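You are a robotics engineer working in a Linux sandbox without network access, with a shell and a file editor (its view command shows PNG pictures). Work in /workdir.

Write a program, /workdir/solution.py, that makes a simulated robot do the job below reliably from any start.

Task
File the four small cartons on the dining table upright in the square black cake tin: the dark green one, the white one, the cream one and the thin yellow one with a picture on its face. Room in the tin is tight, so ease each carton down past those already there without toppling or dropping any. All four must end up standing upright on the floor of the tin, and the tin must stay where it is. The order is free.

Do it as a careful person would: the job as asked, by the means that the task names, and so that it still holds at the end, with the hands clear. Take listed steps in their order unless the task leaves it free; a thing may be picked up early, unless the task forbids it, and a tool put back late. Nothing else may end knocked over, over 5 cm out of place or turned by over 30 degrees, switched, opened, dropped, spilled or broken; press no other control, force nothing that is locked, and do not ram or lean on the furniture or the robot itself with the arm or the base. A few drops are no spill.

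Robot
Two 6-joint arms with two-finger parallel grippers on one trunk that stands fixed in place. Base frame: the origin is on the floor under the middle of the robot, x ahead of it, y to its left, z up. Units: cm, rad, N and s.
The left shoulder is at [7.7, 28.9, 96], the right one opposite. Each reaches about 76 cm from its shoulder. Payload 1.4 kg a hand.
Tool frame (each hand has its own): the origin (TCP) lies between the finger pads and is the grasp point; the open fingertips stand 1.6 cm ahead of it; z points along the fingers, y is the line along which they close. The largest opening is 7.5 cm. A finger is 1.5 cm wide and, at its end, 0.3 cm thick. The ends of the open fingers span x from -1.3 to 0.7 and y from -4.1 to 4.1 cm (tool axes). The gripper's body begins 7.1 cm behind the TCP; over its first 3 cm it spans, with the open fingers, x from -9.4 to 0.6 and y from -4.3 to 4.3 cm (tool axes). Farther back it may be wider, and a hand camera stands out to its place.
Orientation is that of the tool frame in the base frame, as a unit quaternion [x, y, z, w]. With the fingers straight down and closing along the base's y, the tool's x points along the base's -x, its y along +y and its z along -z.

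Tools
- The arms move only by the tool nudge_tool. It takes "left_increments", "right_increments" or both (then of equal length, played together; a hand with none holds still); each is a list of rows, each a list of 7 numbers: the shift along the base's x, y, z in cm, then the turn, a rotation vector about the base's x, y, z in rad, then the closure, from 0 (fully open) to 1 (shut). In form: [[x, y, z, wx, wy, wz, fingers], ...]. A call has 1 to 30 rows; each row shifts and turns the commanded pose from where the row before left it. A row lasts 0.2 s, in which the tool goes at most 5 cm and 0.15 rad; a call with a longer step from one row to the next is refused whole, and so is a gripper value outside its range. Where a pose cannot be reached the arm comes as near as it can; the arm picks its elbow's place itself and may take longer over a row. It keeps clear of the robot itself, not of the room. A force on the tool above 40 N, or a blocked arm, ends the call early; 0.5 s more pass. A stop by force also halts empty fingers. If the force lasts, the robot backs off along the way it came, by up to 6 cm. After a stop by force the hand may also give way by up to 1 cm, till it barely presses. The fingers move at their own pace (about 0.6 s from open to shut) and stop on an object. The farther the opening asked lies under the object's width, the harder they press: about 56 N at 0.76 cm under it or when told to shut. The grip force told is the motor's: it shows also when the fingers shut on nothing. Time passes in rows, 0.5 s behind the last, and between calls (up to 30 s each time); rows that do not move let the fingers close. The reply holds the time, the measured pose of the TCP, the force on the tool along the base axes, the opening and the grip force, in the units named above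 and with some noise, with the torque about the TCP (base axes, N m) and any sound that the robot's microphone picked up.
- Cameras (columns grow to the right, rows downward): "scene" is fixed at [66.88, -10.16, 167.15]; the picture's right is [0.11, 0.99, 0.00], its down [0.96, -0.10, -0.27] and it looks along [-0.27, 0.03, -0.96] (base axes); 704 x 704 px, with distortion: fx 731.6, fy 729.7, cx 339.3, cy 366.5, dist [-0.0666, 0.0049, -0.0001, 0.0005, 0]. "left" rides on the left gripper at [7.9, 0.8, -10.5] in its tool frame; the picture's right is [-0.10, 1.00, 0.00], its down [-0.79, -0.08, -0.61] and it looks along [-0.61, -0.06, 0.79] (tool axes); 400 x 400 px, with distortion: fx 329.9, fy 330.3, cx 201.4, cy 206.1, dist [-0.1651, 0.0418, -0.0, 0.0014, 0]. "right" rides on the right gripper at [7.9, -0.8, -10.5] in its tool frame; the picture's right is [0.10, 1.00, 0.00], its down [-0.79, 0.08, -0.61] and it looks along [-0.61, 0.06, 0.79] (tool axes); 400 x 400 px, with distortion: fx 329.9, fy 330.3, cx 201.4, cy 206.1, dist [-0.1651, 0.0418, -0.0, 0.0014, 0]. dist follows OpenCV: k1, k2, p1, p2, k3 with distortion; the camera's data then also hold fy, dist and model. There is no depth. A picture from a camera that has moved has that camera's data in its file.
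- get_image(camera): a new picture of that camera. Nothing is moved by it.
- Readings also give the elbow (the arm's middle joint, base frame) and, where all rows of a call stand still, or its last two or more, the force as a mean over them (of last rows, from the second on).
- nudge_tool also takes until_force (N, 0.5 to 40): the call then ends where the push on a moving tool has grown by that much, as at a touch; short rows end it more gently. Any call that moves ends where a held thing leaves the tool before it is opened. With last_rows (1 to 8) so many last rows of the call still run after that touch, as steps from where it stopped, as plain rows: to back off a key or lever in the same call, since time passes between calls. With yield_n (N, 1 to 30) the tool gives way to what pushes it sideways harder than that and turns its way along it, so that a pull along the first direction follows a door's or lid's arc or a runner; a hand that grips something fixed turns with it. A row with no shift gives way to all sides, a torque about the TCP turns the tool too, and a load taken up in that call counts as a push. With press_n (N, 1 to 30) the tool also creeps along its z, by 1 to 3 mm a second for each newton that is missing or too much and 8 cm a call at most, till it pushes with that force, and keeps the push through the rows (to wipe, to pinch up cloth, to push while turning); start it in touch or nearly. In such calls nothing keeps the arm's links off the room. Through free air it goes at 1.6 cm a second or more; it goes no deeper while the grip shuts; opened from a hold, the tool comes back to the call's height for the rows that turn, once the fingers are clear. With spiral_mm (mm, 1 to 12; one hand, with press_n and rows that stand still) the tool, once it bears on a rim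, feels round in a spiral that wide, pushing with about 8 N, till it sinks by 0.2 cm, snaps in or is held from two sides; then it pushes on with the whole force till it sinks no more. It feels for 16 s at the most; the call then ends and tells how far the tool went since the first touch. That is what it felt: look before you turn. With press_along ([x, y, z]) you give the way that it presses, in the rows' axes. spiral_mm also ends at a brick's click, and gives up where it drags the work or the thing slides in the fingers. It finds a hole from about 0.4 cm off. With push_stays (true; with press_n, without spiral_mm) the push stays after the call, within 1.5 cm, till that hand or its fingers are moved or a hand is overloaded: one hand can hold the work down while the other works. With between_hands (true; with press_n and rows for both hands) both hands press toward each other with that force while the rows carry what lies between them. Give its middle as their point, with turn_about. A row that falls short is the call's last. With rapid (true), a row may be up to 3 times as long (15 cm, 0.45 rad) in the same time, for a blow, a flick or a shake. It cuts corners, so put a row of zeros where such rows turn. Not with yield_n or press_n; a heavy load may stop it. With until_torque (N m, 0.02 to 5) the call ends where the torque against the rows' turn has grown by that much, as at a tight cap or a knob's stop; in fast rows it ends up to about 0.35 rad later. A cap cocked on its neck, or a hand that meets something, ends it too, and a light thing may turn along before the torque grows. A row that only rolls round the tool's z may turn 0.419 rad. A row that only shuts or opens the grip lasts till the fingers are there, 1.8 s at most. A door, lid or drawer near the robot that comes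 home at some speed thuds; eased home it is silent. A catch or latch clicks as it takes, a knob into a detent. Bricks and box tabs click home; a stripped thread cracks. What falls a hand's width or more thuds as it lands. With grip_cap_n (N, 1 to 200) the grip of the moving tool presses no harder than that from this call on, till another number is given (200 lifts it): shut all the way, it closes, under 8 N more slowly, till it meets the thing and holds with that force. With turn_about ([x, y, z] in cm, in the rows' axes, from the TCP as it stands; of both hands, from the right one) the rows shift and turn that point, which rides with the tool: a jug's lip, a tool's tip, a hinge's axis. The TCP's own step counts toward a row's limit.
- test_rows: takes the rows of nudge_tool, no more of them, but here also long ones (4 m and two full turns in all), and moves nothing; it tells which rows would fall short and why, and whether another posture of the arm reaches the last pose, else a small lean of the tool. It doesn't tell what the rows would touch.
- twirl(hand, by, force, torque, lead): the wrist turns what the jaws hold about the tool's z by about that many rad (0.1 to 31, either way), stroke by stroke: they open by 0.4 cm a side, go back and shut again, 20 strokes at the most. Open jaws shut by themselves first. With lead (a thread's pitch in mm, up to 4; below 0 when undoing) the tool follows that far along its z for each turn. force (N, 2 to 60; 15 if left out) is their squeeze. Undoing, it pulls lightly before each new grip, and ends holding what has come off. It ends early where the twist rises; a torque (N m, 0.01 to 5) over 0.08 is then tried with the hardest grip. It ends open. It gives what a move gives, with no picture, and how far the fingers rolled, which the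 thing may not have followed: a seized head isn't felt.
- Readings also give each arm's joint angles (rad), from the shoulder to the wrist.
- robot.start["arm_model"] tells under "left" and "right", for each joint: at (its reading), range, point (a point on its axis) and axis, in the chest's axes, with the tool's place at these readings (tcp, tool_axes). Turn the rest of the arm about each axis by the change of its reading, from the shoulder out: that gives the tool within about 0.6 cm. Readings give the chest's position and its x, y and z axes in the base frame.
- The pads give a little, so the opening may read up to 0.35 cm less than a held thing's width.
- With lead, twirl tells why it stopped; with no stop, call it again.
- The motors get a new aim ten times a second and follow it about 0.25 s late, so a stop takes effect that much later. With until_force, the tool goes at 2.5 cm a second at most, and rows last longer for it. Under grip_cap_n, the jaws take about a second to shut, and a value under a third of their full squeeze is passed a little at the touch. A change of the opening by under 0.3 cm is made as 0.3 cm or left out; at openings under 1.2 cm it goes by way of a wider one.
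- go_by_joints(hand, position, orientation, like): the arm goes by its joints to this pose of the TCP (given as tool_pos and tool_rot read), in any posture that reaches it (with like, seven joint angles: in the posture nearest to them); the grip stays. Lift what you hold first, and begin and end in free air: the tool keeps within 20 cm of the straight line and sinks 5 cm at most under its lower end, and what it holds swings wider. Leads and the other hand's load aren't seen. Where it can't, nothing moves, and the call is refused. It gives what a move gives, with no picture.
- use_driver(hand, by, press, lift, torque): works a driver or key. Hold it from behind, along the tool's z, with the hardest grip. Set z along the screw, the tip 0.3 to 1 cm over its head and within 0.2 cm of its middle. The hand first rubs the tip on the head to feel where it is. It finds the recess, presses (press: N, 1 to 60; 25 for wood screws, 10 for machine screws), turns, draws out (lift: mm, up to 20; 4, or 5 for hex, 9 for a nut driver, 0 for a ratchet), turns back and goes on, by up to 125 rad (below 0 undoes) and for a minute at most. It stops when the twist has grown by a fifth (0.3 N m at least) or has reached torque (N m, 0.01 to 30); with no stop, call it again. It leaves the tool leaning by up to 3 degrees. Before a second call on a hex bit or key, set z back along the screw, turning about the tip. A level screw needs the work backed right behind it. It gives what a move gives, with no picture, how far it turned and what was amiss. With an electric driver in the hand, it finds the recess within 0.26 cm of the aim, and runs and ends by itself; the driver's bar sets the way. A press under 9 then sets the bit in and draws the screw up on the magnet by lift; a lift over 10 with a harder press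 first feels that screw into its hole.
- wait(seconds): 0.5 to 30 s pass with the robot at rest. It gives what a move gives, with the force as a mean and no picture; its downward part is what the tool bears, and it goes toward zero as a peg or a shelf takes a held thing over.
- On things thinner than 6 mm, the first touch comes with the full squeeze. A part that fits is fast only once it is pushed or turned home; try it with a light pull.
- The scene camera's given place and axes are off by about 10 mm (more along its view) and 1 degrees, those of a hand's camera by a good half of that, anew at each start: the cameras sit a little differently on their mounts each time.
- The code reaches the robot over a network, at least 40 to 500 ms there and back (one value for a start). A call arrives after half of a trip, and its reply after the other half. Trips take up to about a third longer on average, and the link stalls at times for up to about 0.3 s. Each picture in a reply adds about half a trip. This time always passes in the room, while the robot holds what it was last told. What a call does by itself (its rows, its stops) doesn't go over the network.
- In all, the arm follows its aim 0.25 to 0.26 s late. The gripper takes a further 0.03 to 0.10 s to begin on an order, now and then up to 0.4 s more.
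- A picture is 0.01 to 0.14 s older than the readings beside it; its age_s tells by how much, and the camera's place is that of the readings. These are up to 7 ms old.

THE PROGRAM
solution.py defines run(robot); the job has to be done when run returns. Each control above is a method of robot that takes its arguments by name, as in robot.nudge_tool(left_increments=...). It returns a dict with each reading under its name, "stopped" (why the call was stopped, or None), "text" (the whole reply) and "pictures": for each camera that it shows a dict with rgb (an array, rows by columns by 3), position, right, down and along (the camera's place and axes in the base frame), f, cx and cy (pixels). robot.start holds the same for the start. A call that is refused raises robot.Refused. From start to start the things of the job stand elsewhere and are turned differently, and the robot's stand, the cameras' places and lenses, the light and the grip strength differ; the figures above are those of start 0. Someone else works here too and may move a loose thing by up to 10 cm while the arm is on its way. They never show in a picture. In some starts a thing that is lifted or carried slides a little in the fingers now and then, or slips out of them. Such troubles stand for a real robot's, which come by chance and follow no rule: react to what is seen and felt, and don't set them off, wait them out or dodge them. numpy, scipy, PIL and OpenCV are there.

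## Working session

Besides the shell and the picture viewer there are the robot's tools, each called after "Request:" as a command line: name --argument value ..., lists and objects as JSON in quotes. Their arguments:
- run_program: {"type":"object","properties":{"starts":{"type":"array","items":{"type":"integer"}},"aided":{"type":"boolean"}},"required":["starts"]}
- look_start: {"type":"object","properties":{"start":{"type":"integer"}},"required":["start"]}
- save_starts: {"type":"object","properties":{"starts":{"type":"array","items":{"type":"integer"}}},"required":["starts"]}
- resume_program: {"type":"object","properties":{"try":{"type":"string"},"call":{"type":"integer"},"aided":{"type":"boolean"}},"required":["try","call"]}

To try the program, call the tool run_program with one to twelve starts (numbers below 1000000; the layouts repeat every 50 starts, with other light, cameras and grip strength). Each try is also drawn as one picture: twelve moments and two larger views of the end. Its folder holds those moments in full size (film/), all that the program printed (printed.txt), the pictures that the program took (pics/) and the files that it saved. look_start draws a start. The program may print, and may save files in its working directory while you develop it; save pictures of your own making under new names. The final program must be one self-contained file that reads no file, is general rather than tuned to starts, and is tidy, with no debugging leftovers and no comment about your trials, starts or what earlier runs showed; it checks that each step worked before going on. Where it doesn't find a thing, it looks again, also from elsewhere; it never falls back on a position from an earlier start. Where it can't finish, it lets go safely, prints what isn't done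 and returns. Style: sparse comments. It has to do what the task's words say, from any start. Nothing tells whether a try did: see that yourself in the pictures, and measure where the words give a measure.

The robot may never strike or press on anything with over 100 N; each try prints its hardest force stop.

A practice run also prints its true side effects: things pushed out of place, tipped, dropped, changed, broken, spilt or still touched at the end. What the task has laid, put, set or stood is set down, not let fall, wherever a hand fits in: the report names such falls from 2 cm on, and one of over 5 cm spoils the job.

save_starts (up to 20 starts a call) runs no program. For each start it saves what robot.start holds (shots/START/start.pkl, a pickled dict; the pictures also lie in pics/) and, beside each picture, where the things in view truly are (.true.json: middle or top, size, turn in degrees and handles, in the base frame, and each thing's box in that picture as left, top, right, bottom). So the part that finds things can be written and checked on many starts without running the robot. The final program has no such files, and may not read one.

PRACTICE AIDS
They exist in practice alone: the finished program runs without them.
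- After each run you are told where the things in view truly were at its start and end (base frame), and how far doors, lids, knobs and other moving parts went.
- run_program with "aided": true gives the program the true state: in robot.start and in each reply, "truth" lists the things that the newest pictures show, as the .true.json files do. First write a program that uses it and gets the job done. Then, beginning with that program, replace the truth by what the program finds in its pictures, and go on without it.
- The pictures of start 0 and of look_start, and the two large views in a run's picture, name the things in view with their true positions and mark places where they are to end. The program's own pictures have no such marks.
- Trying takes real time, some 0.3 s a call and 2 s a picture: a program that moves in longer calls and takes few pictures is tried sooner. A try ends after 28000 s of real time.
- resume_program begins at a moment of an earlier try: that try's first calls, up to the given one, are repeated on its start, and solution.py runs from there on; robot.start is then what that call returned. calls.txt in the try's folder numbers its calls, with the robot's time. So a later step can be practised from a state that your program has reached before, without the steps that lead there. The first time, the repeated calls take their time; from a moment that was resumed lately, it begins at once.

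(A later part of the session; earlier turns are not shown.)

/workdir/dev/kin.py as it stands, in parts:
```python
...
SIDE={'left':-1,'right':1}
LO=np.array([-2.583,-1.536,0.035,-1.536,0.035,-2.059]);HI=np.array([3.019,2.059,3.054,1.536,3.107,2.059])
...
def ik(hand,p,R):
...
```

```bash
cd /workdir; cat > dev/explore_base.py <<'E'
import numpy as np, pickle
from scipy.spatial.transform import Rotation as Rot
np.set_printoptions(precision=2,suppress=True,linewidth=200)
def tool(psi,phi):
    c,s,cp,sp=np.cos(psi),np.sin(psi),np.cos(phi),np.sin(phi)
    z=np.array([c*sp,s*sp,-cp]);y=np.array([-s,c,0])
    return np.stack([np.cross(y,z),y,z],-1)
LOG=[]
class Arm:
    def __init__(s,robot,h):
        s.r=robot;s.h=h;s.p=np.array(robot.start[h+'_tool_pos']);s.R=Rot.from_quat(robot.start[h+'_tool_rot']).as_matrix();s.g=0
    def rep(s,o,tag=''):
        h=s.h;p=np.array(o[h+'_tool_pos']);R=Rot.from_quat(o[h+'_tool_rot']).as_matrix()
        print(f"{tag:8s} t={o['t']:.1f} {h[0]} cmd",s.p,'err',p-s.p,'rot',np.degrees(Rot.from_matrix(R@s.R.T).as_rotvec()),'F',o[h+'_ft_force'],'w',o[h+'_grip_width'],o[h+'_grasp_force'],o['stopped'],list(o.get('pictures',{})))
        s.last=o
    def go(s,p,R=None,g=None,step=3,tag='',hold=0,**kw):
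        R=s.R if R is None else R;g=s.g if g is None else g
        p=np.array(p,float);d=p-s.p;w=Rot.from_matrix(R@s.R.T).as_rotvec()
        n=int(max(1,np.ceil(np.linalg.norm(d)/step),np.ceil(np.linalg.norm(w)/0.12)))
        rows=[[*map(float,d/n),*map(float,w/n),float(g)]]*n+[[0,0,0,0,0,0,float(g)]]*hold
        for i in range(0,len(rows),30):
            o=s.r.nudge_tool(**{s.h+'_increments':rows[i:i+30]},**kw)
        s.p=p;s.R=R;s.g=g;s.rep(o,tag);return o
def pic(robot,cam,tag=''):
    o=robot.get_image(camera=cam);LOG.append((tag,cam,o));return o
def save():
    pickle.dump(LOG,open('log.pkl','wb'))
E
cat dev/explore_base.py - > solution.py <<'E'
def run(robot):
    T={t['name']:t for t in robot.start['truth']}
    L=Arm(robot,'left');A=Arm(robot,'right')
    L.go([30,35,105],tool(0,0),tag='park')
    print(L.last['text']);print(L.last.keys())
    A.go([30,-40,105],tool(0,0),tag='park')
    o=pic(robot,'scene','clear');print(o['text']);print(o.keys())
    t=T['box of stock cubes'];c=np.array(t['centre']);psi=np.radians(t['yaw']+180)
    R=tool(psi,np.radians(45));g=np.array([c[0],c[1],83.0]);u=np.array([np.cos(psi),np.sin(psi),0])
    A.go(g-10*u+[0,0,14],tool(psi,np.radians(25)),tag='view');pic(robot,'right','view')
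    A.go(g-10*u+[0,0,10],R,tag='pre');pic(robot,'right','pre');pic(robot,'scene','pre')
    A.go(A.p,tag='still');A.go(A.p,tag='still')
    for i in range(4): A.go(A.p+[0,0.2,0],tag='y+.2')
    for i in range(4): A.go(A.p+[0,-0.2,0],tag='y-.2')
    for i in range(3): A.go(A.p+[0,0,0.2],tag='z+.2')
    for i in range(3): A.go(A.p+[0,0,-0.2],tag='z-.2')
    A.go(g-5*R[:,2],tag='pre2',step=2);pic(robot,'right','pre2')
    A.go(g,tag='at',step=1);pic(robot,'right','at')
    A.go(g,g=1,tag='shut',grip_cap_n=10);print(A.last['text']);pic(robot,'right','shut');pic(robot,'scene','shut')
    A.go(g+[0,0,12],tag='lift',step=2);o=pic(robot,'right','lift');pic(robot,'scene','lift')
    print([x for x in o['truth'] if 'stock' in x['name']])
    t=T['square cake tin'];c=np.array(t['centre']);psi=np.radians(t['yaw']-90)
    R=tool(psi,np.radians(45));g=np.array([c[0],c[1],83.4])
    A.go(g+[0,0,12],R,tag='over');pic(robot,'right','over');o=pic(robot,'scene','over')
    print([x for x in o['truth'] if 'stock' in x['name']])
    A.go(g+[0,0,5],R,tag='over',step=1.5);pic(robot,'right','over');o=pic(robot,'scene','over')
    print([x for x in o['truth'] if 'stock' in x['name']])
    A.go(g+[0,0,1.5],R,tag='low',step=1);o=pic(robot,'right','low')
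    print([x for x in o['truth'] if 'stock' in x['name']])
    for i in range(6):
        A.go(A.p-[0,0,0.4],tag='dn',hold=2);o=pic(robot,'right','dn')
        print([(x['centre'],x['tilt'],x['foot_top_z']) for x in o['truth'] if 'stock' in x['name']])
    A.go(A.p,g=0.3,tag='open');pic(robot,'right','open')
    A.go(A.p-8*R[:,2],tag='back',step=1.5);pic(robot,'right','back');pic(robot,'scene','back')
    save()
E
```

```text
(no output)
```

Request:
run_program --starts '[0]' --aided true

```text
start 0: the program ran to its end; ended at 49 s after 59 calls; force stops 0; side effects: none; picture: runs/003_start0/film.png
truly, at the start (base frame, cm): box of stock cubes middle [44.0, -14.7, 80.5], turned -144.0 degrees; cake tin1 top [59.0, -3.4, 76.4], turned 152.0 degrees; box of bay leaves middle [42.3, 4.2, 81.0], turned -27.0 degrees; box of dried yeast middle [52.8, -19.4, 80.7], turned -60.0 degrees; box of cake candles middle [29.6, 4.5, 81.0], turned -82.0 degrees; napkin middle [20.9, 28.3, 76.1], its own corners [[42.2, 30.9, 76.2], [20.0, 48.3, 76.4], [1.6, 26.3, 76.1], [23.6, 8.9, 76.1]], 100% lying open; square cake tin middle [59.0, -3.4, 78.2], turned 152.0 degrees; apple middle [50.3, 40.4, 79.1], turned 135.0 degrees; apple middle [61.0, 39.4, 79.2], turned 136.0 degrees
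truly, at the end (base frame, cm): box of stock cubes middle [59.3, -1.0, 80.9], turned -118.0 degrees; cake tin1 top [59.0, -3.4, 76.4], turned 152.0 degrees; box of bay leaves middle [42.3, 4.2, 81.0], turned -27.0 degrees; box of dried yeast middle [52.5, -19.9, 80.8], turned -57.0 degrees; box of cake candles middle [29.6, 4.5, 81.0], turned -82.0 degrees; square cake tin middle [59.0, -3.4, 78.2], turned 152.0 degrees; napkin middle [20.9, 28.3, 76.1], its own corners [[42.2, 30.9, 76.2], [20.0, 48.3, 76.4], [1.6, 26.3, 76.1], [23.6, 8.9, 76.1]], 100% lying open; apple middle [50.3, 40.4, 79.1], turned 135.0 degrees; fruit bowl middle [77.8, 21.2, 79.1], turned 135.0 degrees; orange middle [79.4, 20.9, 80.0]; pepper mill middle [92.6, 0.7, 85.0], turned 135.0 degrees; apple middle [61.0, 39.4, 79.2], turned 136.0 degrees; napkin middle [83.3, -36.7, 76.1], its own corners [[102.8, -36.6, 76.1], [82.6, -17.8, 76.2], [63.8, -36.7, 76.6], [83.4, -56.4, 76.1]], 99% lying open
4.78, 120.1]
right joints allow a turn about the tool's z of: [2.269, -1.92]
chest position: [0.01, 0.01, 95.97]
chest axes: [[1.0, 0.0, 0.0], [0.0, 1.0, 0.0], [0.0, 0.0, 1.0]]
lift     t=30.4 r cmd [ 44.  -14.7  95. ] err [ 0.33  3.61 -3.05] rot [-0.57  1.39 -0.11] F [0.1, -0.9, -4.1] w 3.46 6.7 None []
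[{'name': 'box of stock cubes', 'centre': [43.2, -12.1, 91.3], 'size': [7.0, 3.5, 9.0], 'yaw': -144.0, 'tilt': 2, 'foot_top_z': [86.7, 95.9]}]
over     t=32.7 r cmd [59.  -3.4 95.4] err [ 0.79  3.61 -1.9 ] rot [ 0.03  0.23 -0.79] F [-9.6, -3.9, -2.3] w 3.46 6.9 None []
[{'name': 'box of stock cubes', 'centre': [59.1, -1.1, 92.6], 'size': [7.0, 3.5, 9.0], 'yaw': -118.0, 'tilt': 1, 'foot_top_z': [88.0, 97.1]}]
over     t=34.7 r cmd [59.  -3.4 88.4] err [ 0.36  3.56 -3.46] rot [-0.95  2.05 -0.7 ] F [-1.8, -1.5, -0.8] w 3.46 6.6 None []
[{'name': 'box of stock cubes', 'centre': [58.7, -1.3, 84.0], 'size': [7.0, 3.5, 9.0], 'yaw': -118.0, 'tilt': 3, 'foot_top_z': [79.3, 88.7]}]
low      t=36.4 r cmd [59.  -3.4 84.9] err [ 0.57  3.67 -1.97] rot [-0.23  0.57 -0.61] F [-1.0, -0.7, 0.5] w 3.46 7.0 None []
[{'name': 'box of stock cubes', 'centre': [58.9, -1.1, 82.0], 'size': [7.0, 3.5, 9.0], 'yaw': -118.0, 'tilt': 1, 'foot_top_z': [77.4, 86.6]}]
dn       t=37.8 r cmd [59.  -3.4 84.5] err [ 0.54  3.68 -1.85] rot [-0.25  0.61 -0.67] F [2.3, -0.4, 0.2] w 3.43 6.4 None []
[([58.9, -1.1, 81.7], 1, [77.1, 86.3])]
dn       t=39.1 r cmd [59.  -3.4 84.1] err [ 0.54  3.67 -1.66] rot [-0.25  0.61 -0.67] F [-3.6, -2.4, 0.1] w 3.43 6.2 None []
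[([58.9, -1.1, 81.5], 1, [77.0, 86.1])]
dn       t=40.5 r cmd [59.  -3.4 83.7] err [ 0.67  3.72 -1.46] rot [-0.16  0.36 -0.57] F [0.0, -0.1, 1.1] w 3.43 7.1 None []
[([59.0, -1.1, 81.3], 1, [76.8, 85.9])]
dn       t=41.9 r cmd [59.  -3.4 83.3] err [ 0.66  3.72 -1.43] rot [-0.13  0.2  -0.66] F [0.4, 0.1, 0.9] w 3.43 6.4 None []
[([59.0, -1.1, 81.0], 1, [76.4, 85.5])]
dn       t=43.2 r cmd [59.  -3.4 82.9] err [ 0.81  3.79 -1.06] rot [ 0.16 -0.16 -0.57] F [-0.8, -0.7, 2.0] w 3.43 6.3 None []
[([59.2, -1.0, 81.0], 1, [76.4, 85.5])]
dn       t=44.6 r cmd [59.  -3.4 82.5] err [ 0.89  3.87 -0.66] rot [ 0.37 -0.51 -0.53] F [-3.3, -1.4, 3.1] w 3.43 6.6 None []
[([59.3, -0.9, 80.9], 1, [76.4, 85.5])]
open     t=46.2 r cmd [59.  -3.4 82.5] err [ 0.93  3.81 -0.6 ] rot [ 0.29 -0.51 -0.71] F [1.4, 0.1, -0.7] w 5.25 0.0 None []
back     t=48.2 r cmd [56.34 -8.39 88.16] err [ 0.76  4.18 -2.55] rot [ 0.09  0.16 -0.46] F [7.1, 2.5, -1.0] w 5.25 0.1 None []
```

```bash
cd /workdir/runs/003_start0; ls . pics film; head -120 printed.txt | cut -c1-220; head -20 calls.txt | cut -c1-200
```

```text
.:
calls.txt
film
film.png
log.pkl
pics
printed.txt
solution.py

film:
00_0s.png
01_4s.png
02_8s.png
03_20s.png
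04_25s.png
05_28s.png
06_31s.png
07_33s.png
08_35s.png
09_46s.png
10_48s.png
11_49s.png

pics:
000_left.json
000_left.png
000_right.json
000_right.png
000_scene.json
000_scene.png
003_scene.json
003_scene.png
005_right.json
005_right.png
007_right.json
007_right.png
008_scene.json
008_scene.png
028_right.json
028_right.png
031_right.json
031_right.png
033_right.json
033_right.png
034_scene.json
034_scene.png
036_right.json
036_right.png
037_scene.json
037_scene.png
039_right.json
039_right.png
040_scene.json
040_scene.png
042_right.json
042_right.png
043_scene.json
043_scene.png
045_right.json
045_right.png
047_right.json
047_right.png
049_right.json
049_right.png
052_right.json
052_right.png
054_right.json
054_right.png
056_right.json
056_right.png
058_right.json
058_right.png
061_right.json
061_right.png
063_right.json
063_right.png
064_scene.json
064_scene.png
park     t=2.2 l cmd [ 30.  35. 105.] err [ 0.54 -5.47 -2.04] rot [0.11 0.69 0.11] F [0.6, -0.4, -2.0] w 7.49 0.0 None []
t: 2.2
left_tool_pos: [30.54, 29.53, 102.96]
left_tool_rot: [-0.001, 1.0, 0.001, -0.006]
left_ft_force: [0.6, -0.4, -2.0]
left_torque: [0.06, -0.1, 0.02]
left_grip_width: 7.49
left_grasp_force: 0.0
left_joint angles: [0.017, 0.093, 0.0, 1.532, 1.529, 1.573, 0.019]
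left_elbow: [10.39, 29.9, 122.31]
left hand out of reach, approached as far as the arm can: row 8 (row 8: joint 4 at its end (1 is at the shoulder); short by 2.8 cm and 0.0 rad)
right_tool_pos: [33.64, -20.55, 97.21]
right_tool_rot: [0.001, 1.0, 0.004, 0.001]
right_ft_force: [0.7, -1.0, -0.1]
right_torque: [-0.01, 0.0, 0.02]
right_grip_width: 7.49
right_grasp_force: 0.1
right_joint angles: [0.283, 0.232, 0.0, 1.595, 1.309, 1.562, 0.283]
right_elbow: [13.78, -27.7, 121.7]
left joints allow a turn about the tool's z of: [2.094, -2.094]
chest position: [0.01, 0.01, 95.97]
chest axes: [[1.0, 0.0, 0.0], [0.0, 1.0, 0.0], [0.0, 0.0, 1.0]]
dict_keys(['stopped', 'text', 't', 'left_tool_pos', 'left_tool_rot', 'left_ft_force', 'left_torque', 'left_grip_width', 'left_grasp_force', 'left_joint angles', 'left_elbow', 'left hand out of reach, approached as far as
park     t=4.2 r cmd [ 30. -40. 105.] err [ 0.75  4.38 -1.96] rot [-0.11  0.23 -0.34] F [-0.7, 1.0, -2.4] w 7.49 0.0 None []
taken
dict_keys(['stopped', 'text', 'taken', 'truth', 'pictures'])
view     t=6.6 r cmd [ 35.91 -20.58  97.  ] err [ 0.89  3.62 -1.43] rot [ 0.39 -0.85 -0.43] F [2.0, -0.4, 1.4] w 7.49 0.0 None []
pre      t=8.0 r cmd [ 35.91 -20.58  93.  ] err [ 0.73  3.99 -1.88] rot [-0.3   0.14  0.22] F [4.4, 2.0, 1.1] w 7.49 0.0 None []
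still    t=9.1 r cmd [ 35.91 -20.58  93.  ] err [ 0.72  3.98 -1.9 ] rot [-0.33  0.24  0.23] F [3.6, 0.9, 0.2] w 7.49 0.1 None []
still    t=9.9 r cmd [ 35.91 -20.58  93.  ] err [ 0.72  3.97 -1.9 ] rot [-0.33  0.24  0.23] F [2.3, 2.1, 1.0] w 7.49 0.2 None []
y+.2     t=10.7 r cmd [ 35.91 -20.38  93.  ] err [ 0.66  3.93 -1.87] rot [-0.09  0.32  0.21] F [3.0, 0.6, 0.2] w 7.49 0.2 None []
y+.2     t=11.5 r cmd [ 35.91 -20.18  93.  ] err [ 0.6   3.87 -1.86] rot [0.05 0.36 0.15] F [-3.1, -2.1, -0.3] w 7.49 0.1 None []
y+.2     t=12.3 r cmd [ 35.91 -19.98  93.  ] err [ 0.51  3.89 -1.86] rot [0.05 0.36 0.15] F [-3.2, -2.7, -0.2] w 7.49 0.2 None []
y+.2     t=13.2 r cmd [ 35.91 -19.78  93.  ] err [ 0.45  3.85 -1.88] rot [0.11 0.38 0.3 ] F [-1.2, -1.9, -0.3] w 7.49 0.0 None []
y-.2     t=14.0 r cmd [ 35.91 -19.98  93.  ] err [ 0.48  4.   -1.86] rot [0.14 0.44 0.16] F [-0.9, -1.0, -0.4] w 7.49 0.1 None []
y-.2     t=14.8 r cmd [ 35.91 -20.18  93.  ] err [ 0.51  4.11 -1.85] rot [0.08 0.42 0.02] F [0.5, 0.6, -0.3] w 7.49 0.1 None []
y-.2     t=15.6 r cmd [ 35.91 -20.38  93.  ] err [ 0.57  4.15 -1.86] rot [0.08 0.42 0.02] F [5.4, 3.8, 1.1] w 7.49 0.0 None []
y-.2     t=16.4 r cmd [ 35.91 -20.58  93.  ] err [ 0.65  4.11 -1.88] rot [ 0.02  0.4  -0.12] F [2.0, 3.4, -0.8] w 7.49 0.0 None []
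z+.2     t=17.2 r cmd [ 35.91 -20.58  93.2 ] err [ 0.68  4.02 -2.05] rot [-0.    0.28 -0.28] F [2.2, 1.7, -0.6] w 7.49 0.0 None []
z+.2     t=18.0 r cmd [ 35.91 -20.58  93.4 ] err [ 0.6   4.02 -2.21] rot [ 0.02  0.4  -0.12] F [0.9, 1.0, -2.6] w 7.49 0.1 None []
z+.2     t=18.8 r cmd [ 35.91 -20.58  93.6 ] err [ 0.51  3.96 -2.36] rot [-0.02  0.54 -0.14] F [-0.2, 1.0, -2.5] w 7.49 0.0 None []
z-.2     t=19.6 r cmd [ 35.91 -20.58  93.4 ] err [ 0.51  3.97 -2.17] rot [-0.02  0.54 -0.14] F [-0.4, 0.2, -1.3] w 7.49 0.0 None []
z-.2     t=20.5 r cmd [ 35.91 -20.58  93.2 ] err [ 0.54  3.98 -1.95] rot [-0.09  0.41 -0.2 ] F [0.5, 1.1, 0.3] w 7.49 0.0 None []
z-.2     t=21.3 r cmd [ 35.91 -20.58  93.  ] err [ 0.78  4.07 -1.6 ] rot [ 0.18 -0.09 -0.11] F [-1.8, 0.9, 1.4] w 7.49 0.1 None []
pre2     t=22.9 r cmd [ 41.14 -16.78  86.54] err [ 1.8   3.99 -0.79] rot [ 1.06 -2.94 -0.01] F [-1.0, -1.9, 2.2] w 7.49 0.2 None []
at       t=24.7 r cmd [ 44.  -14.7  83. ] err [ 0.48  3.75 -1.99] rot [-0.01  0.23  0.1 ] F [-2.4, -1.6, 2.7] w 7.49 0.1 None []
shut     t=28.2 r cmd [ 44.  -14.7  83. ] err [ 0.77  3.84 -1.85] rot [ 0.02 -0.48 -0.38] F [-1.8, -0.8, 1.3] w 3.46 6.2 None []
t: 28.2
left_tool_pos: [30.59, 29.52, 103.08]
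left_tool_rot: [-0.001, 1.0, 0.001, -0.004]
left_ft_force: [1.3, 0.0, -1.1]
left_mean force: [0.64, -0.29, -0.93]
left_torque: [0.03, -0.06, 0.05]
left_grip_width: 7.49
left_grasp_force: 0.0
left_joint angles: [0.016, 0.091, 0.0, 1.529, 1.529, 1.573, 0.019]
left_elbow: [10.39, 29.9, 122.31]
right_tool_pos: [44.77, -10.86, 81.15]
right_tool_rot: [-0.283, 0.878, 0.116, 0.368]
right_ft_force: [-1.8, -0.8, 1.3]
right_mean force: [-1.93, -1.47, 1.08]
right_torque: [0.04, -0.05, 0.09]
right_grip_width: 3.46
right_grasp_force: 6.2
right_joint angles: [0.419, 0.417, 0.0, 2.241, -0.3, 1.428, -0.147]
right_elbow: [17.57, -24.78, 120.1]
right joints allow a turn about the tool's z of: [2.269, -1.92]
chest position: [0.01, 0.01, 95.97]
chest axes: [[1.0, 0.0, 0.0], [0.0, 1.0, 0.0], [0.0, 0.0, 1.0]]
lift     t=30.4 r cmd [ 44.  -14.7  95. ] err [ 0.33  3.61 -3.05] rot [-0.57  1.39 -0.11] F [0.1, -0.9, -4.1] w 3.46 6.7 None []
[{'name': 'box of stock cubes', 'centre': [43.2, -12.1, 91.3], 'size': [7.0, 3.5, 9.0], 'yaw': -144.0, 'tilt': 2, 'foot_top_z': [86.7, 95.9]}]
over     t=32.7 r cmd [59.  -3.4 95.4] err [ 0.79  3.61 -1.9 ] rot [ 0.03  0.23 -0.79] F [-9.6, -3.9, -2.3] w 3.46 6.9 None []
[{'name': 'box of stock cubes', 'centre': [59.1, -1.1, 92.6], 'size': [7.0, 3.5, 9.0], 'yaw': -118.0, 'tilt': 1, 'foot_top_z': [88.0, 97.1]}]
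over     t=34.7 r cmd [59.  -3.4 88.4] err [ 0.36  3.56 -3.46] rot [-0.95  2.05 -0.7 ] F [-1.8, -1.5, -0.8] w 3.46 6.6 None []
[{'name': 'box of stock cubes', 'centre': [58.7, -1.3, 84.0], 'size': [7.0, 3.5, 9.0], 'yaw': -118.0, 'tilt': 3, 'foot_top_z': [79.3, 88.7]}]
low      t=36.4 r cmd [59.  -3.4 84.9] err [ 0.57  3.67 -1.97] rot [-0.23  0.57 -0.61] F [-1.0, -0.7, 0.5] w 3.46 7.0 None []
[{'name': 'box of stock cubes', 'centre': [58.9, -1.1, 82.0], 'size': [7.0, 3.5, 9.0], 'yaw': -118.0, 'tilt': 1, 'foot_top_z': [77.4, 86.6]}]
dn       t=37.8 r cmd [59.  -3.4 84.5] err [ 0.54  3.68 -1.85] rot [-0.25  0.61 -0.67] F [2.3, -0.4, 0.2] w 3.43 6.4 None []
[([58.9, -1.1, 81.7], 1, [77.1, 86.3])]
dn       t=39.1 r cmd [59.  -3.4 84.1] err [ 0.54  3.67 -1.66] rot [-0.25  0.61 -0.67] F [-3.6, -2.4, 0.1] w 3.43 6.2 None []
[([58.9, -1.1, 81.5], 1, [77.0, 86.1])]
dn       t=40.5 r cmd [59.  -3.4 83.7] err [ 0.67  3.72 -1.46] rot [-0.16  0.36 -0.57] F [0.0, -0.1, 1.1] w 3.43 7.1 None []
[([59.0, -1.1, 81.3], 1, [76.8, 85.9])]
dn       t=41.9 r cmd [59.  -3.4 83.3] err [ 0.66  3.72 -1.43] rot [-0.13  0.2  -0.66] F [0.4, 0.1, 0.9] w 3.43 6.4 None []
[([59.0, -1.1, 81.0], 1, [76.4, 85.5])]
dn       t=43.2 r cmd [59.  -3.4 82.9] err [ 0.81  3.79 -1.06] rot [ 0.16 -0.16 -0.57] F [-0.8, -0.7, 2.0] w 3.43 6.3 None []
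[([59.2, -1.0, 81.0], 1, [76.4, 85.5])]
dn       t=44.6 r cmd [59.  -3.4 82.5] err [ 0.89  3.87 -0.66] rot [ 0.37 -0.51 -0.53] F [-3.3, -1.4, 3.1] w 3.43 6.6 None []
[([59.3, -0.9, 80.9], 1, [76.4, 85.5])]
open     t=46.2 r cmd [59.  -3.4 82.5] err [ 0.93  3.81 -0.6 ] rot [ 0.29 -0.51 -0.71] F [1.4, 0.1, -0.7] w 5.25 0.0 None []
back     t=48.2 r cmd [56.34 -8.39 88.16] err [ 0.76  4.18 -2.55] rot [ 0.09  0.16 -0.46] F [7.1, 2.5, -1.0] w 5.25 0.1 None []
1 2.2 s nudge_tool
2 4.2 s nudge_tool
3 4.3 s get_image
4 6.6 s nudge_tool
5 6.7 s get_image
6 8.0 s nudge_tool
7 8.1 s get_image
8 8.2 s get_image
9 9.1 s nudge_tool
10 9.9 s nudge_tool
11 10.7 s nudge_tool
12 11.5 s nudge_tool
13 12.3 s nudge_tool
14 13.2 s nudge_tool
15 14.0 s nudge_tool
16 14.8 s nudge_tool
17 15.6 s nudge_tool
18 16.4 s nudge_tool
19 17.2 s nudge_tool
20 18.0 s nudge_tool
```

View /workdir/runs/003_start0/film.png

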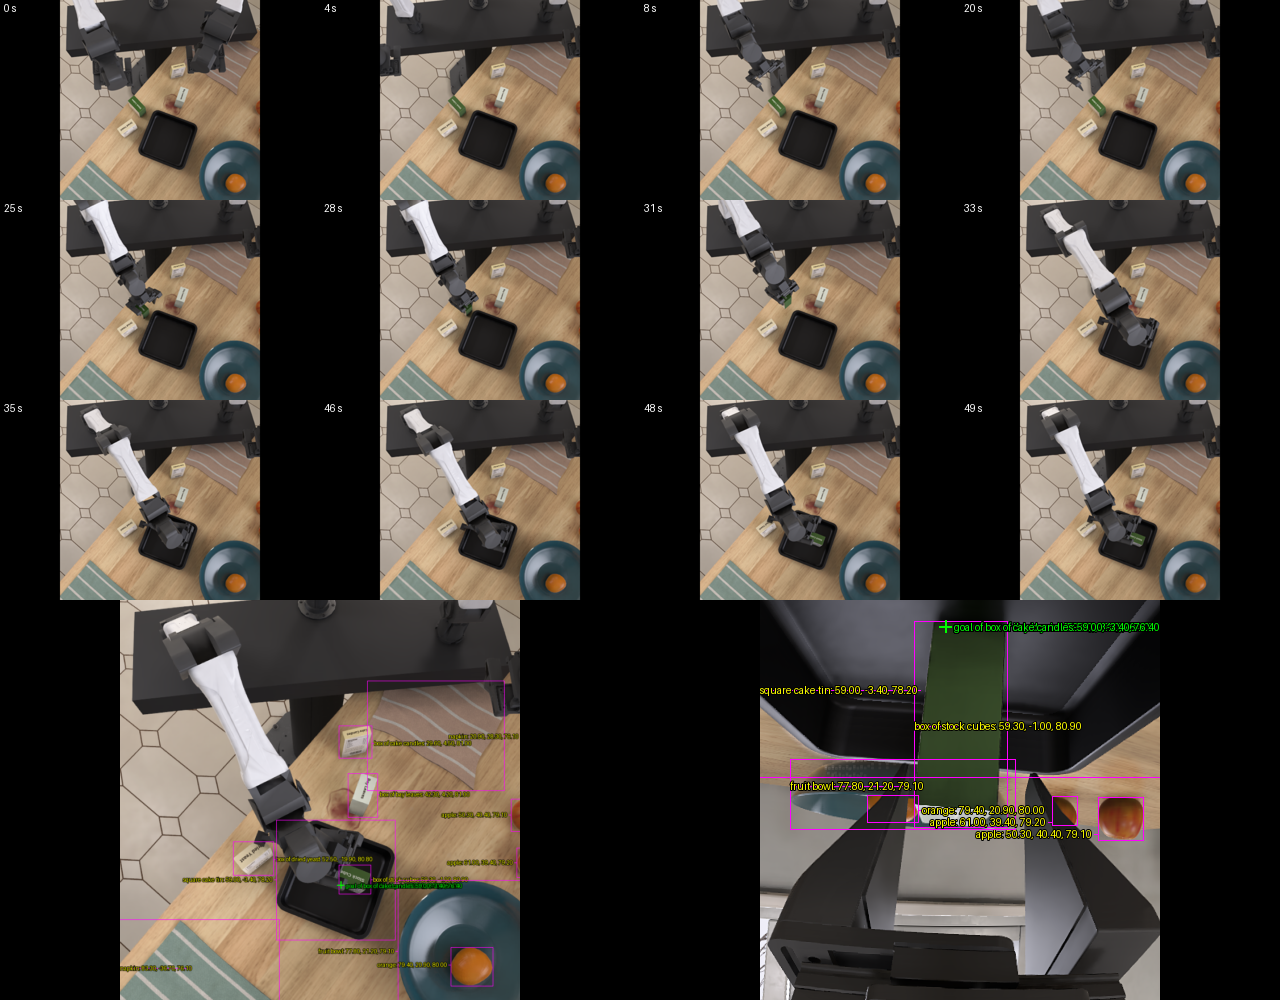

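```bash
cd /workdir; cat > dev/mont.py <<'E'
import sys,cv2,numpy as np
def mont(files,out,cols=4,size=400):
    ims=[]
    for f in files:
        im=cv2.imread(f) if isinstance(f,str) else f
        im=cv2.resize(im,(size,size),interpolation=cv2.INTER_AREA if im.shape[0]>size else cv2.INTER_CUBIC)
        if isinstance(f,str): cv2.putText(im,f.split('/')[-1][:-4],(3,14),0,0.5,(0,0,255),1)
        ims.append(im)
    while len(ims)%cols: ims.append(np.zeros_like(ims[0]))
    cv2.imwrite(out,np.vstack([np.hstack(ims[i:i+cols]) for i in range(0,len(ims),cols)]))
if __name__=='__main__':
    mont(sys.argv[4:],sys.argv[1],int(sys.argv[2]),int(sys.argv[3]))
E
P=runs/003_start0/pics; python3 dev/mont.py view/a.png 4 400 $P/{005,007,028,031,033,036,039,042,045,058,061,063}_right.png; python3 -c "
import pickle
L=pickle.load(open('runs/003_start0/log.pkl','rb'))
for tag,c,o in L:
    print(tag,c,[(t['centre'],t['yaw']) for t in o['truth'] if 'yeast' in t['name']],o['pictures'][c]['position'])
print([t for t in L[-2][2]['truth'] if 'box' not in t['name'] and 'napkin' not in t['name']])
"
```

```text
clear scene [([52.8, -19.4, 80.7], -60.0)] [ 66.88 -10.16 167.15]
view right [([52.8, -19.4, 80.7], -60.0)] [ 27.76 -24.39 101.53]
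pre right [([52.8, -19.4, 80.7], -60.0)] [ 26.62 -24.92  93.  ]
pre scene [([52.8, -19.4, 80.7], -60.0)] [ 66.88 -10.16 167.15]
pre2 right [([52.8, -19.4, 80.7], -60.0)] [ 32.78 -21.17  86.85]
at right [([52.8, -19.4, 80.7], -60.0)] [ 34.46 -19.27  82.85]
shut right [([52.8, -19.4, 80.7], -60.0)] [ 34.66 -19.11  82.9 ]
shut scene [([52.8, -19.4, 80.7], -60.0)] [ 66.88 -10.16 167.15]
lift right [([52.8, -19.4, 80.7], -60.0)] [ 34.32 -19.35  94.07]
lift scene [([52.8, -19.4, 80.7], -60.0)] [ 66.88 -10.16 167.15]
over right [([52.8, -19.4, 80.7], -60.0)] [ 54.23 -11.57  95.32]
over scene [([52.8, -19.4, 80.7], -60.0)] [ 66.88 -10.16 167.15]
over right [([52.8, -19.4, 80.7], -60.0)] [ 53.9  -11.64  87.15]
over scene [([52.8, -19.4, 80.7], -60.0)] [ 66.88 -10.16 167.15]
low right [([52.8, -19.4, 80.7], -60.0)] [ 54.08 -11.55  84.88]
dn right [([52.8, -19.4, 80.7], -60.0)] [ 54.05 -11.55  84.57]
dn right [([52.8, -19.4, 80.7], -60.0)] [ 54.06 -11.51  84.38]
dn right [([52.8, -19.4, 80.7], -60.0)] [ 54.16 -11.49  84.12]
dn right [([52.8, -19.4, 80.7], -60.0)] [ 54.14 -11.5   83.74]
dn right [([52.8, -19.4, 80.7], -60.0)] [ 54.29 -11.46  83.63]
dn right [([52.8, -19.4, 80.7], -60.0)] [ 54.39 -11.36  83.52]
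open right [([52.8, -19.4, 80.7], -60.0)] [ 54.42 -11.43  83.58]
back right [([52.3, -20.0, 80.9], -57.0)] [ 51.61 -16.06  87.4 ]
back scene [([52.9, -19.6, 80.8], -57.0)] [ 66.88 -10.16 167.15]
[{'name': 'cake tin1', 'top': [59.0, -3.4, 76.4], 'size': [17.6, 17.6], 'yaw': 152.0}, {'name': 'square cake tin', 'centre': [59.0, -3.4, 78.2], 'size': [19.0, 19.0, 4.5], 'yaw': 152.0, 'tilt': 0, 'foot_top_z': [76.0, 80.5]}, {'name': 'apple', 'centre': [50.3, 40.4, 79.1], 'size': [7.3, 7.3, 6.7], 'yaw': 135.0, 'tilt': 5, 'foot_top_z': [75.4, 82.9]}, {'name': 'fruit bowl', 'centre': [77.8, 21.2, 79.1], 'size': [30.0, 29.2, 6.2], 'yaw': 135.0, 'tilt': 0, 'foot_top_z': [76.0, 82.2]}, {'name': 'orange', 'centre': [79.4, 20.9, 80.0], 'corners': [[78.8, 17.2, 79.9], [82.4, 18.7, 80.2], [80.9, 24.3, 79.8], [76.2, 22.4, 79.8]], 'top_z': 83.2}, {'name': 'pepper mill', 'centre': [92.6, 0.7, 85.0], 'size': [5.6, 5.6, 18.0], 'yaw': 135.0, 'tilt': 0, 'foot_top_z': [76.0, 94.0]}, {'name': 'apple', 'centre': [61.0, 39.4, 79.2], 'size': [7.2, 7.2, 6.6], 'yaw': 136.0, 'tilt': 19, 'foot_top_z': [74.6, 83.9]}]
```

View /workdir/view/a.png

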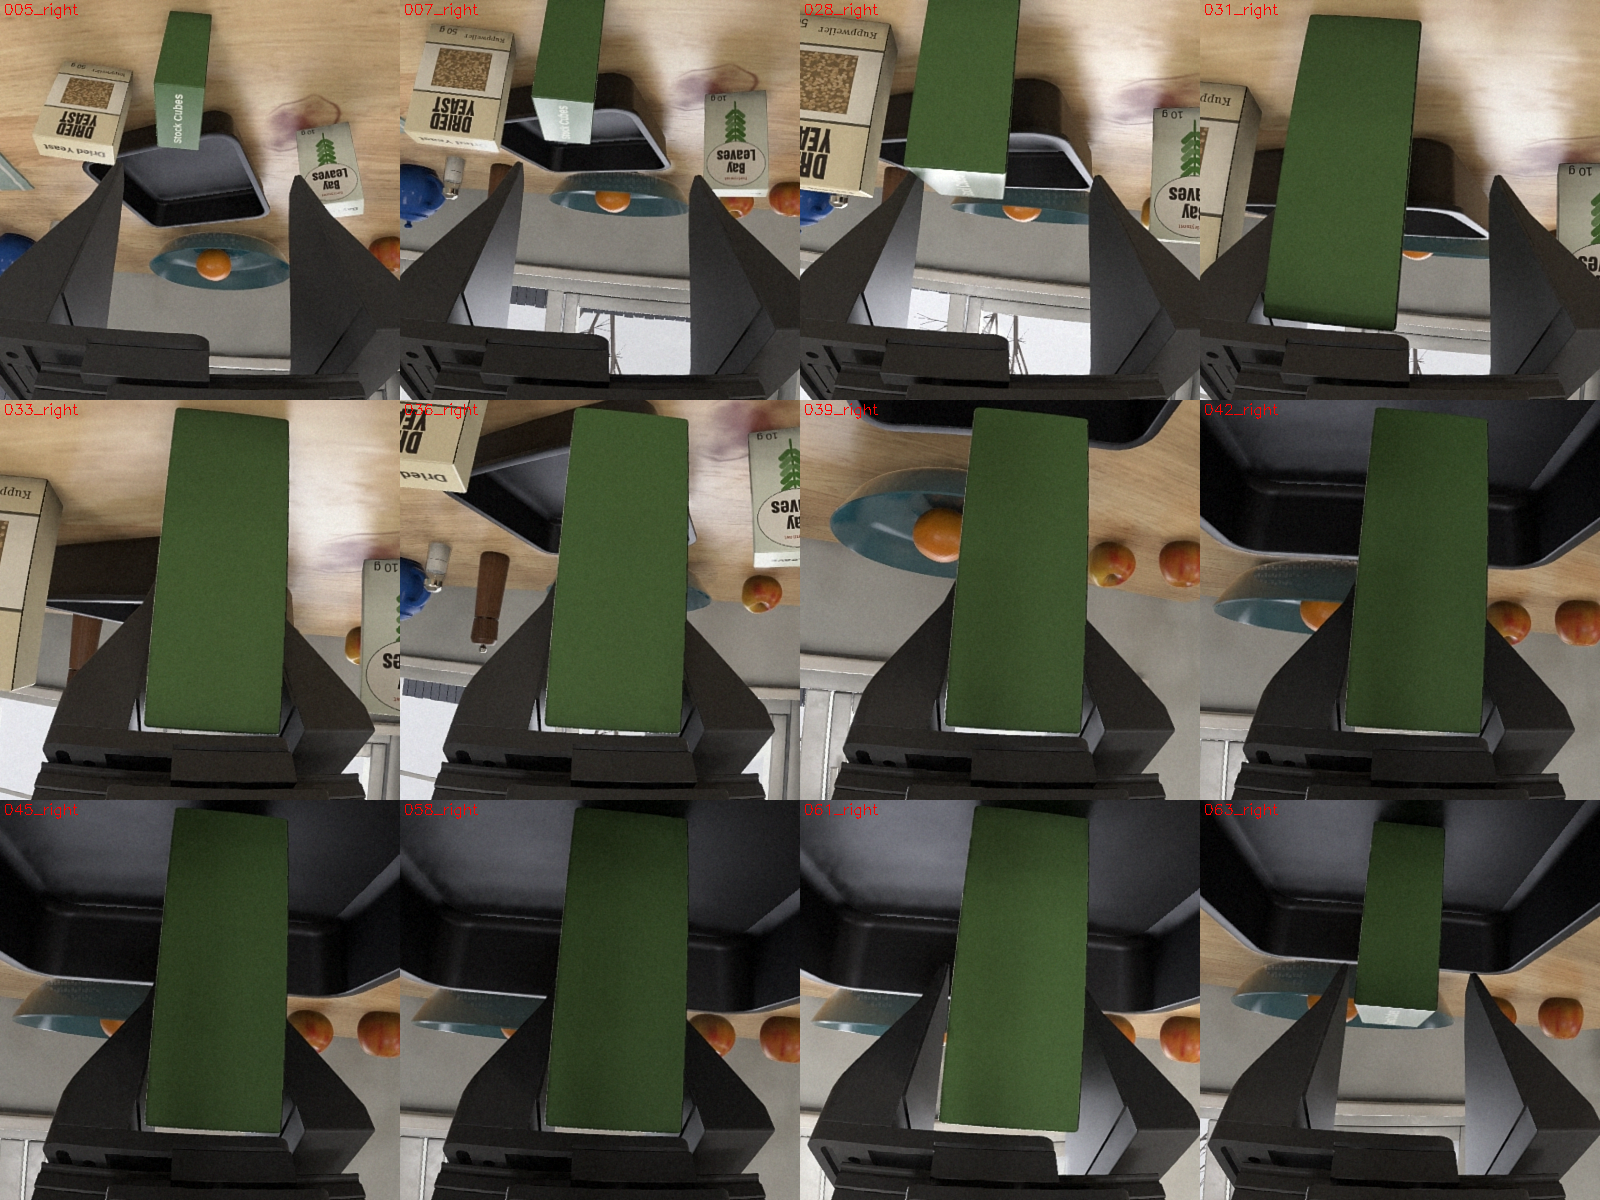

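```bash
cd /workdir; cat > /tmp/a.py <<'E'
import pickle,cv2,numpy as np,sys
sys.path.insert(0,'dev');from mont import mont
def crop(i,x,y,r):
    im=pickle.load(open(f'shots/{i}/start.pkl','rb'))['pictures']['scene']['rgb'][:,:,::-1]
    im=cv2.copyMakeBorder(im,200,200,200,200,0)[y-r+200:y+r+200,x-r+200:x+r+200]
    return (255*(im/255.)**0.6).astype(np.uint8)
mont([crop(13,410,415,140),crop(18,420,355,120),crop(18,120,340,150),crop(13,220,140,150),crop(27,540,320,170),crop(9,210,260,120)],'view/a.png',3,560)
E
python3 /tmp/a.py
```

```text
(no output)
```

View /workdir/view/a.png

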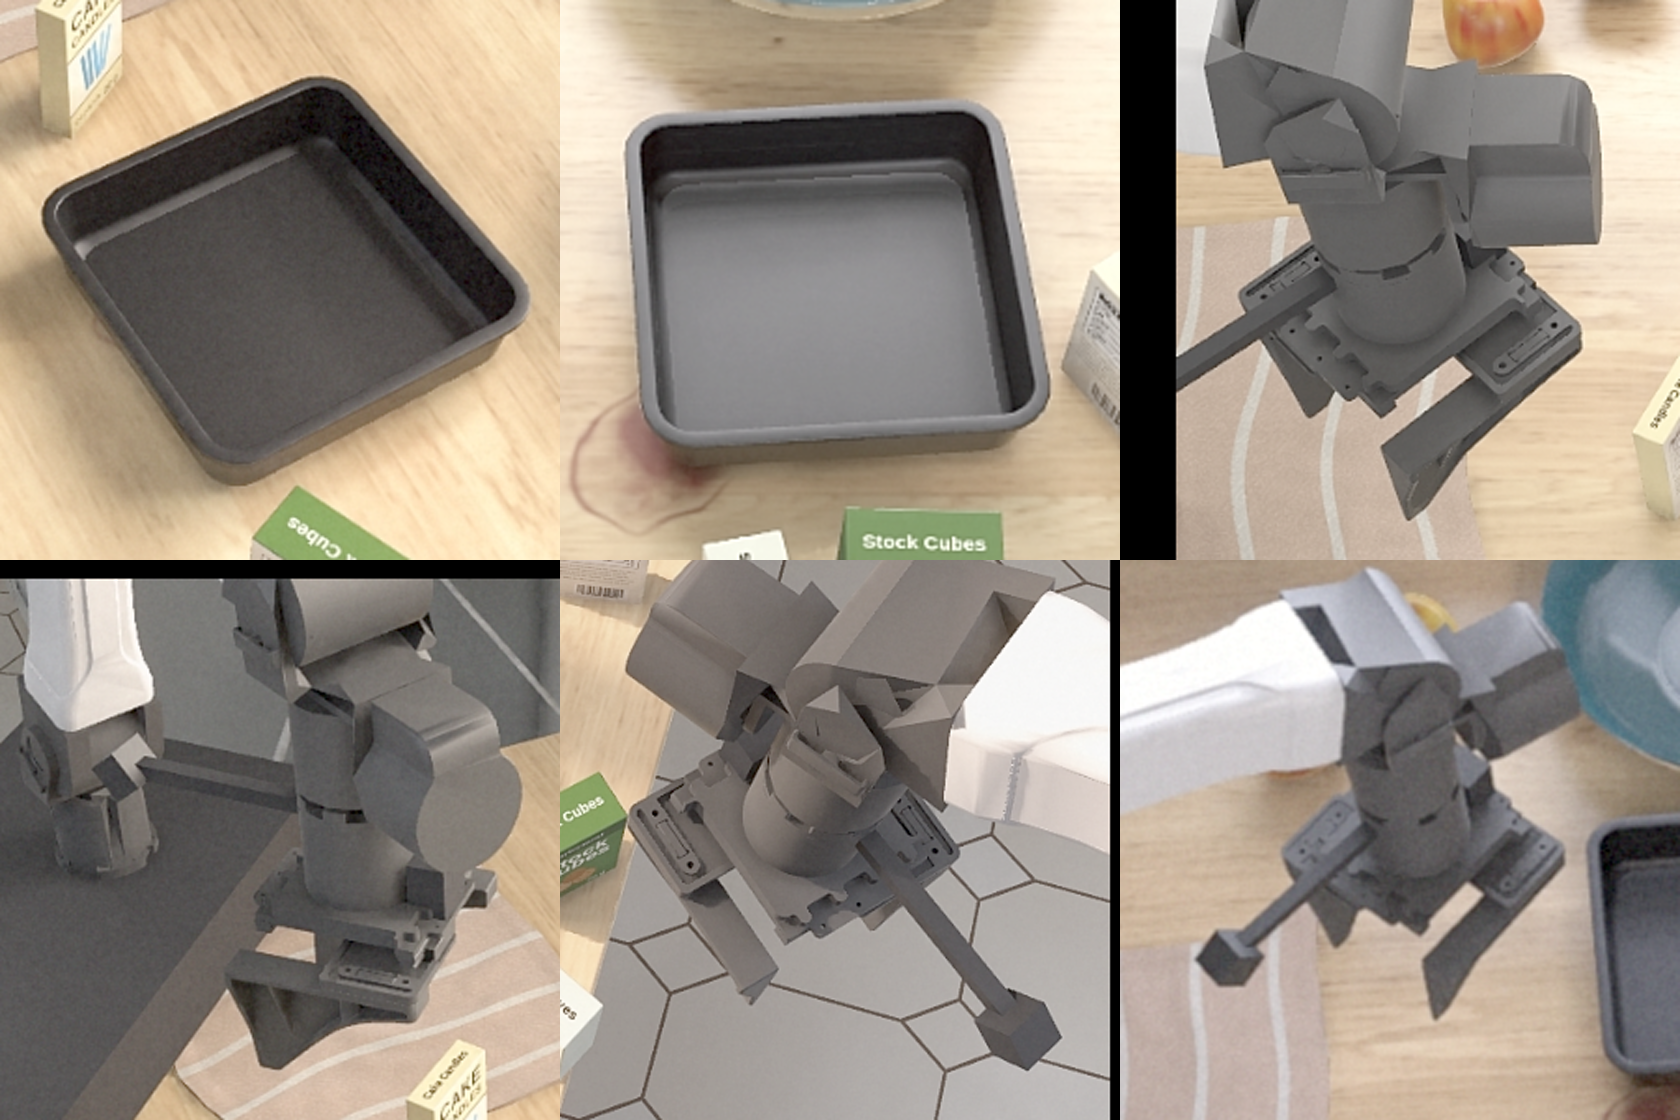

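```bash
cd /workdir; cat dev/explore_base.py <(sed -n '2,/^def tool/p' dev/kin.py | head -n -1) - > solution.py <<'E'
def ok(hand,p,R,m=0.08,slack=1.0):
    q,sl=ik(hand,p,R)
    return (sl>slack)&(q>LO+m).all(-1)&(q<HI-m).all(-1)
def pathok(A,p,R):
    w=Rot.from_matrix(R@A.R.T).as_rotvec()
    return all(ok(A.h,A.p+(p-A.p)*k,Rot.from_rotvec(w*k).as_matrix()@A.R) for k in np.linspace(0.1,1,10))
def shot(robot,A,tag,cam=None):
    o=pic(robot,cam or A.h,tag);o['reading']={k:v for k,v in A.last.items() if k not in('pictures','truth')};o['cmd']=(A.p,A.R);o['hand']=A.h
def run(robot):
    T={t['name']:t for t in robot.start['truth']}
    rng=np.random.default_rng(int(robot.start['left_tool_pos'][0]*100))
    arms={h:Arm(robot,h) for h in('left','right')}
    def park(A):
        s=-SIDE[A.h]
        A.go([A.p[0],A.p[1],max(A.p[2],100)],tool(0,0.4) if pathok(A,A.p,tool(0,0.4)) else None,tag='up')
        A.go([30,44*s,103],tool(0.5*s,0.45),tag='park')
    for A in arms.values(): park(A)
    pic(robot,'scene','clear')
    C=np.array([t['centre'] for n,t in T.items() if 'box of' in n]);tin=np.array(T['cake tin1']['top'])
    for h,A in arms.items():
        n=0;tries=0
        while n<18 and tries<20000:
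            tries+=1
            c=C[rng.integers(len(C))]*0.5+tin*0.5+rng.normal(0,2,3);c[2]=80
            psi=rng.uniform(-2,2);phi=rng.uniform(0.0,0.9);R=tool(psi,phi)
            look=R@np.array([-0.45,0,0.89]);cam=c-look*rng.uniform(22,42)
            p=cam-R@np.array([7.9,0,-10.5])
            if cam[2]<94 or p[2]<92 or cam[0]<16 or not pathok(A,p,R): continue
            if A.h=='left' and p[1]<-22 or A.h=='right' and p[1]>22: continue
            A.go(p,R,tag='v',hold=2);shot(robot,A,'v');n+=1
            if n%3==0:
                d=rng.normal(0,1,3);d[2]=abs(d[2])
                if pathok(A,p+d,R):
                    A.go(p+d,step=0.5,hold=2,tag='s');shot(robot,A,'s')
        park(A)
    A=arms['right']
    A.go([52,-22,104],tool(0.3,0.8),tag='g')
    for roll,g in [(0,0),(0,1),(-1.57,1),(-1.57,0),(0,0),(1.57,0)]:
        R=tool(0.9,1.45)@Rot.from_rotvec([0,0,roll]).as_matrix()
        A.go([64,-2,106],R,g=g,hold=4,tag='geo');shot(robot,A,'geo','scene');shot(robot,A,'geoh')
    save()
E
```

```text
(no output)
```

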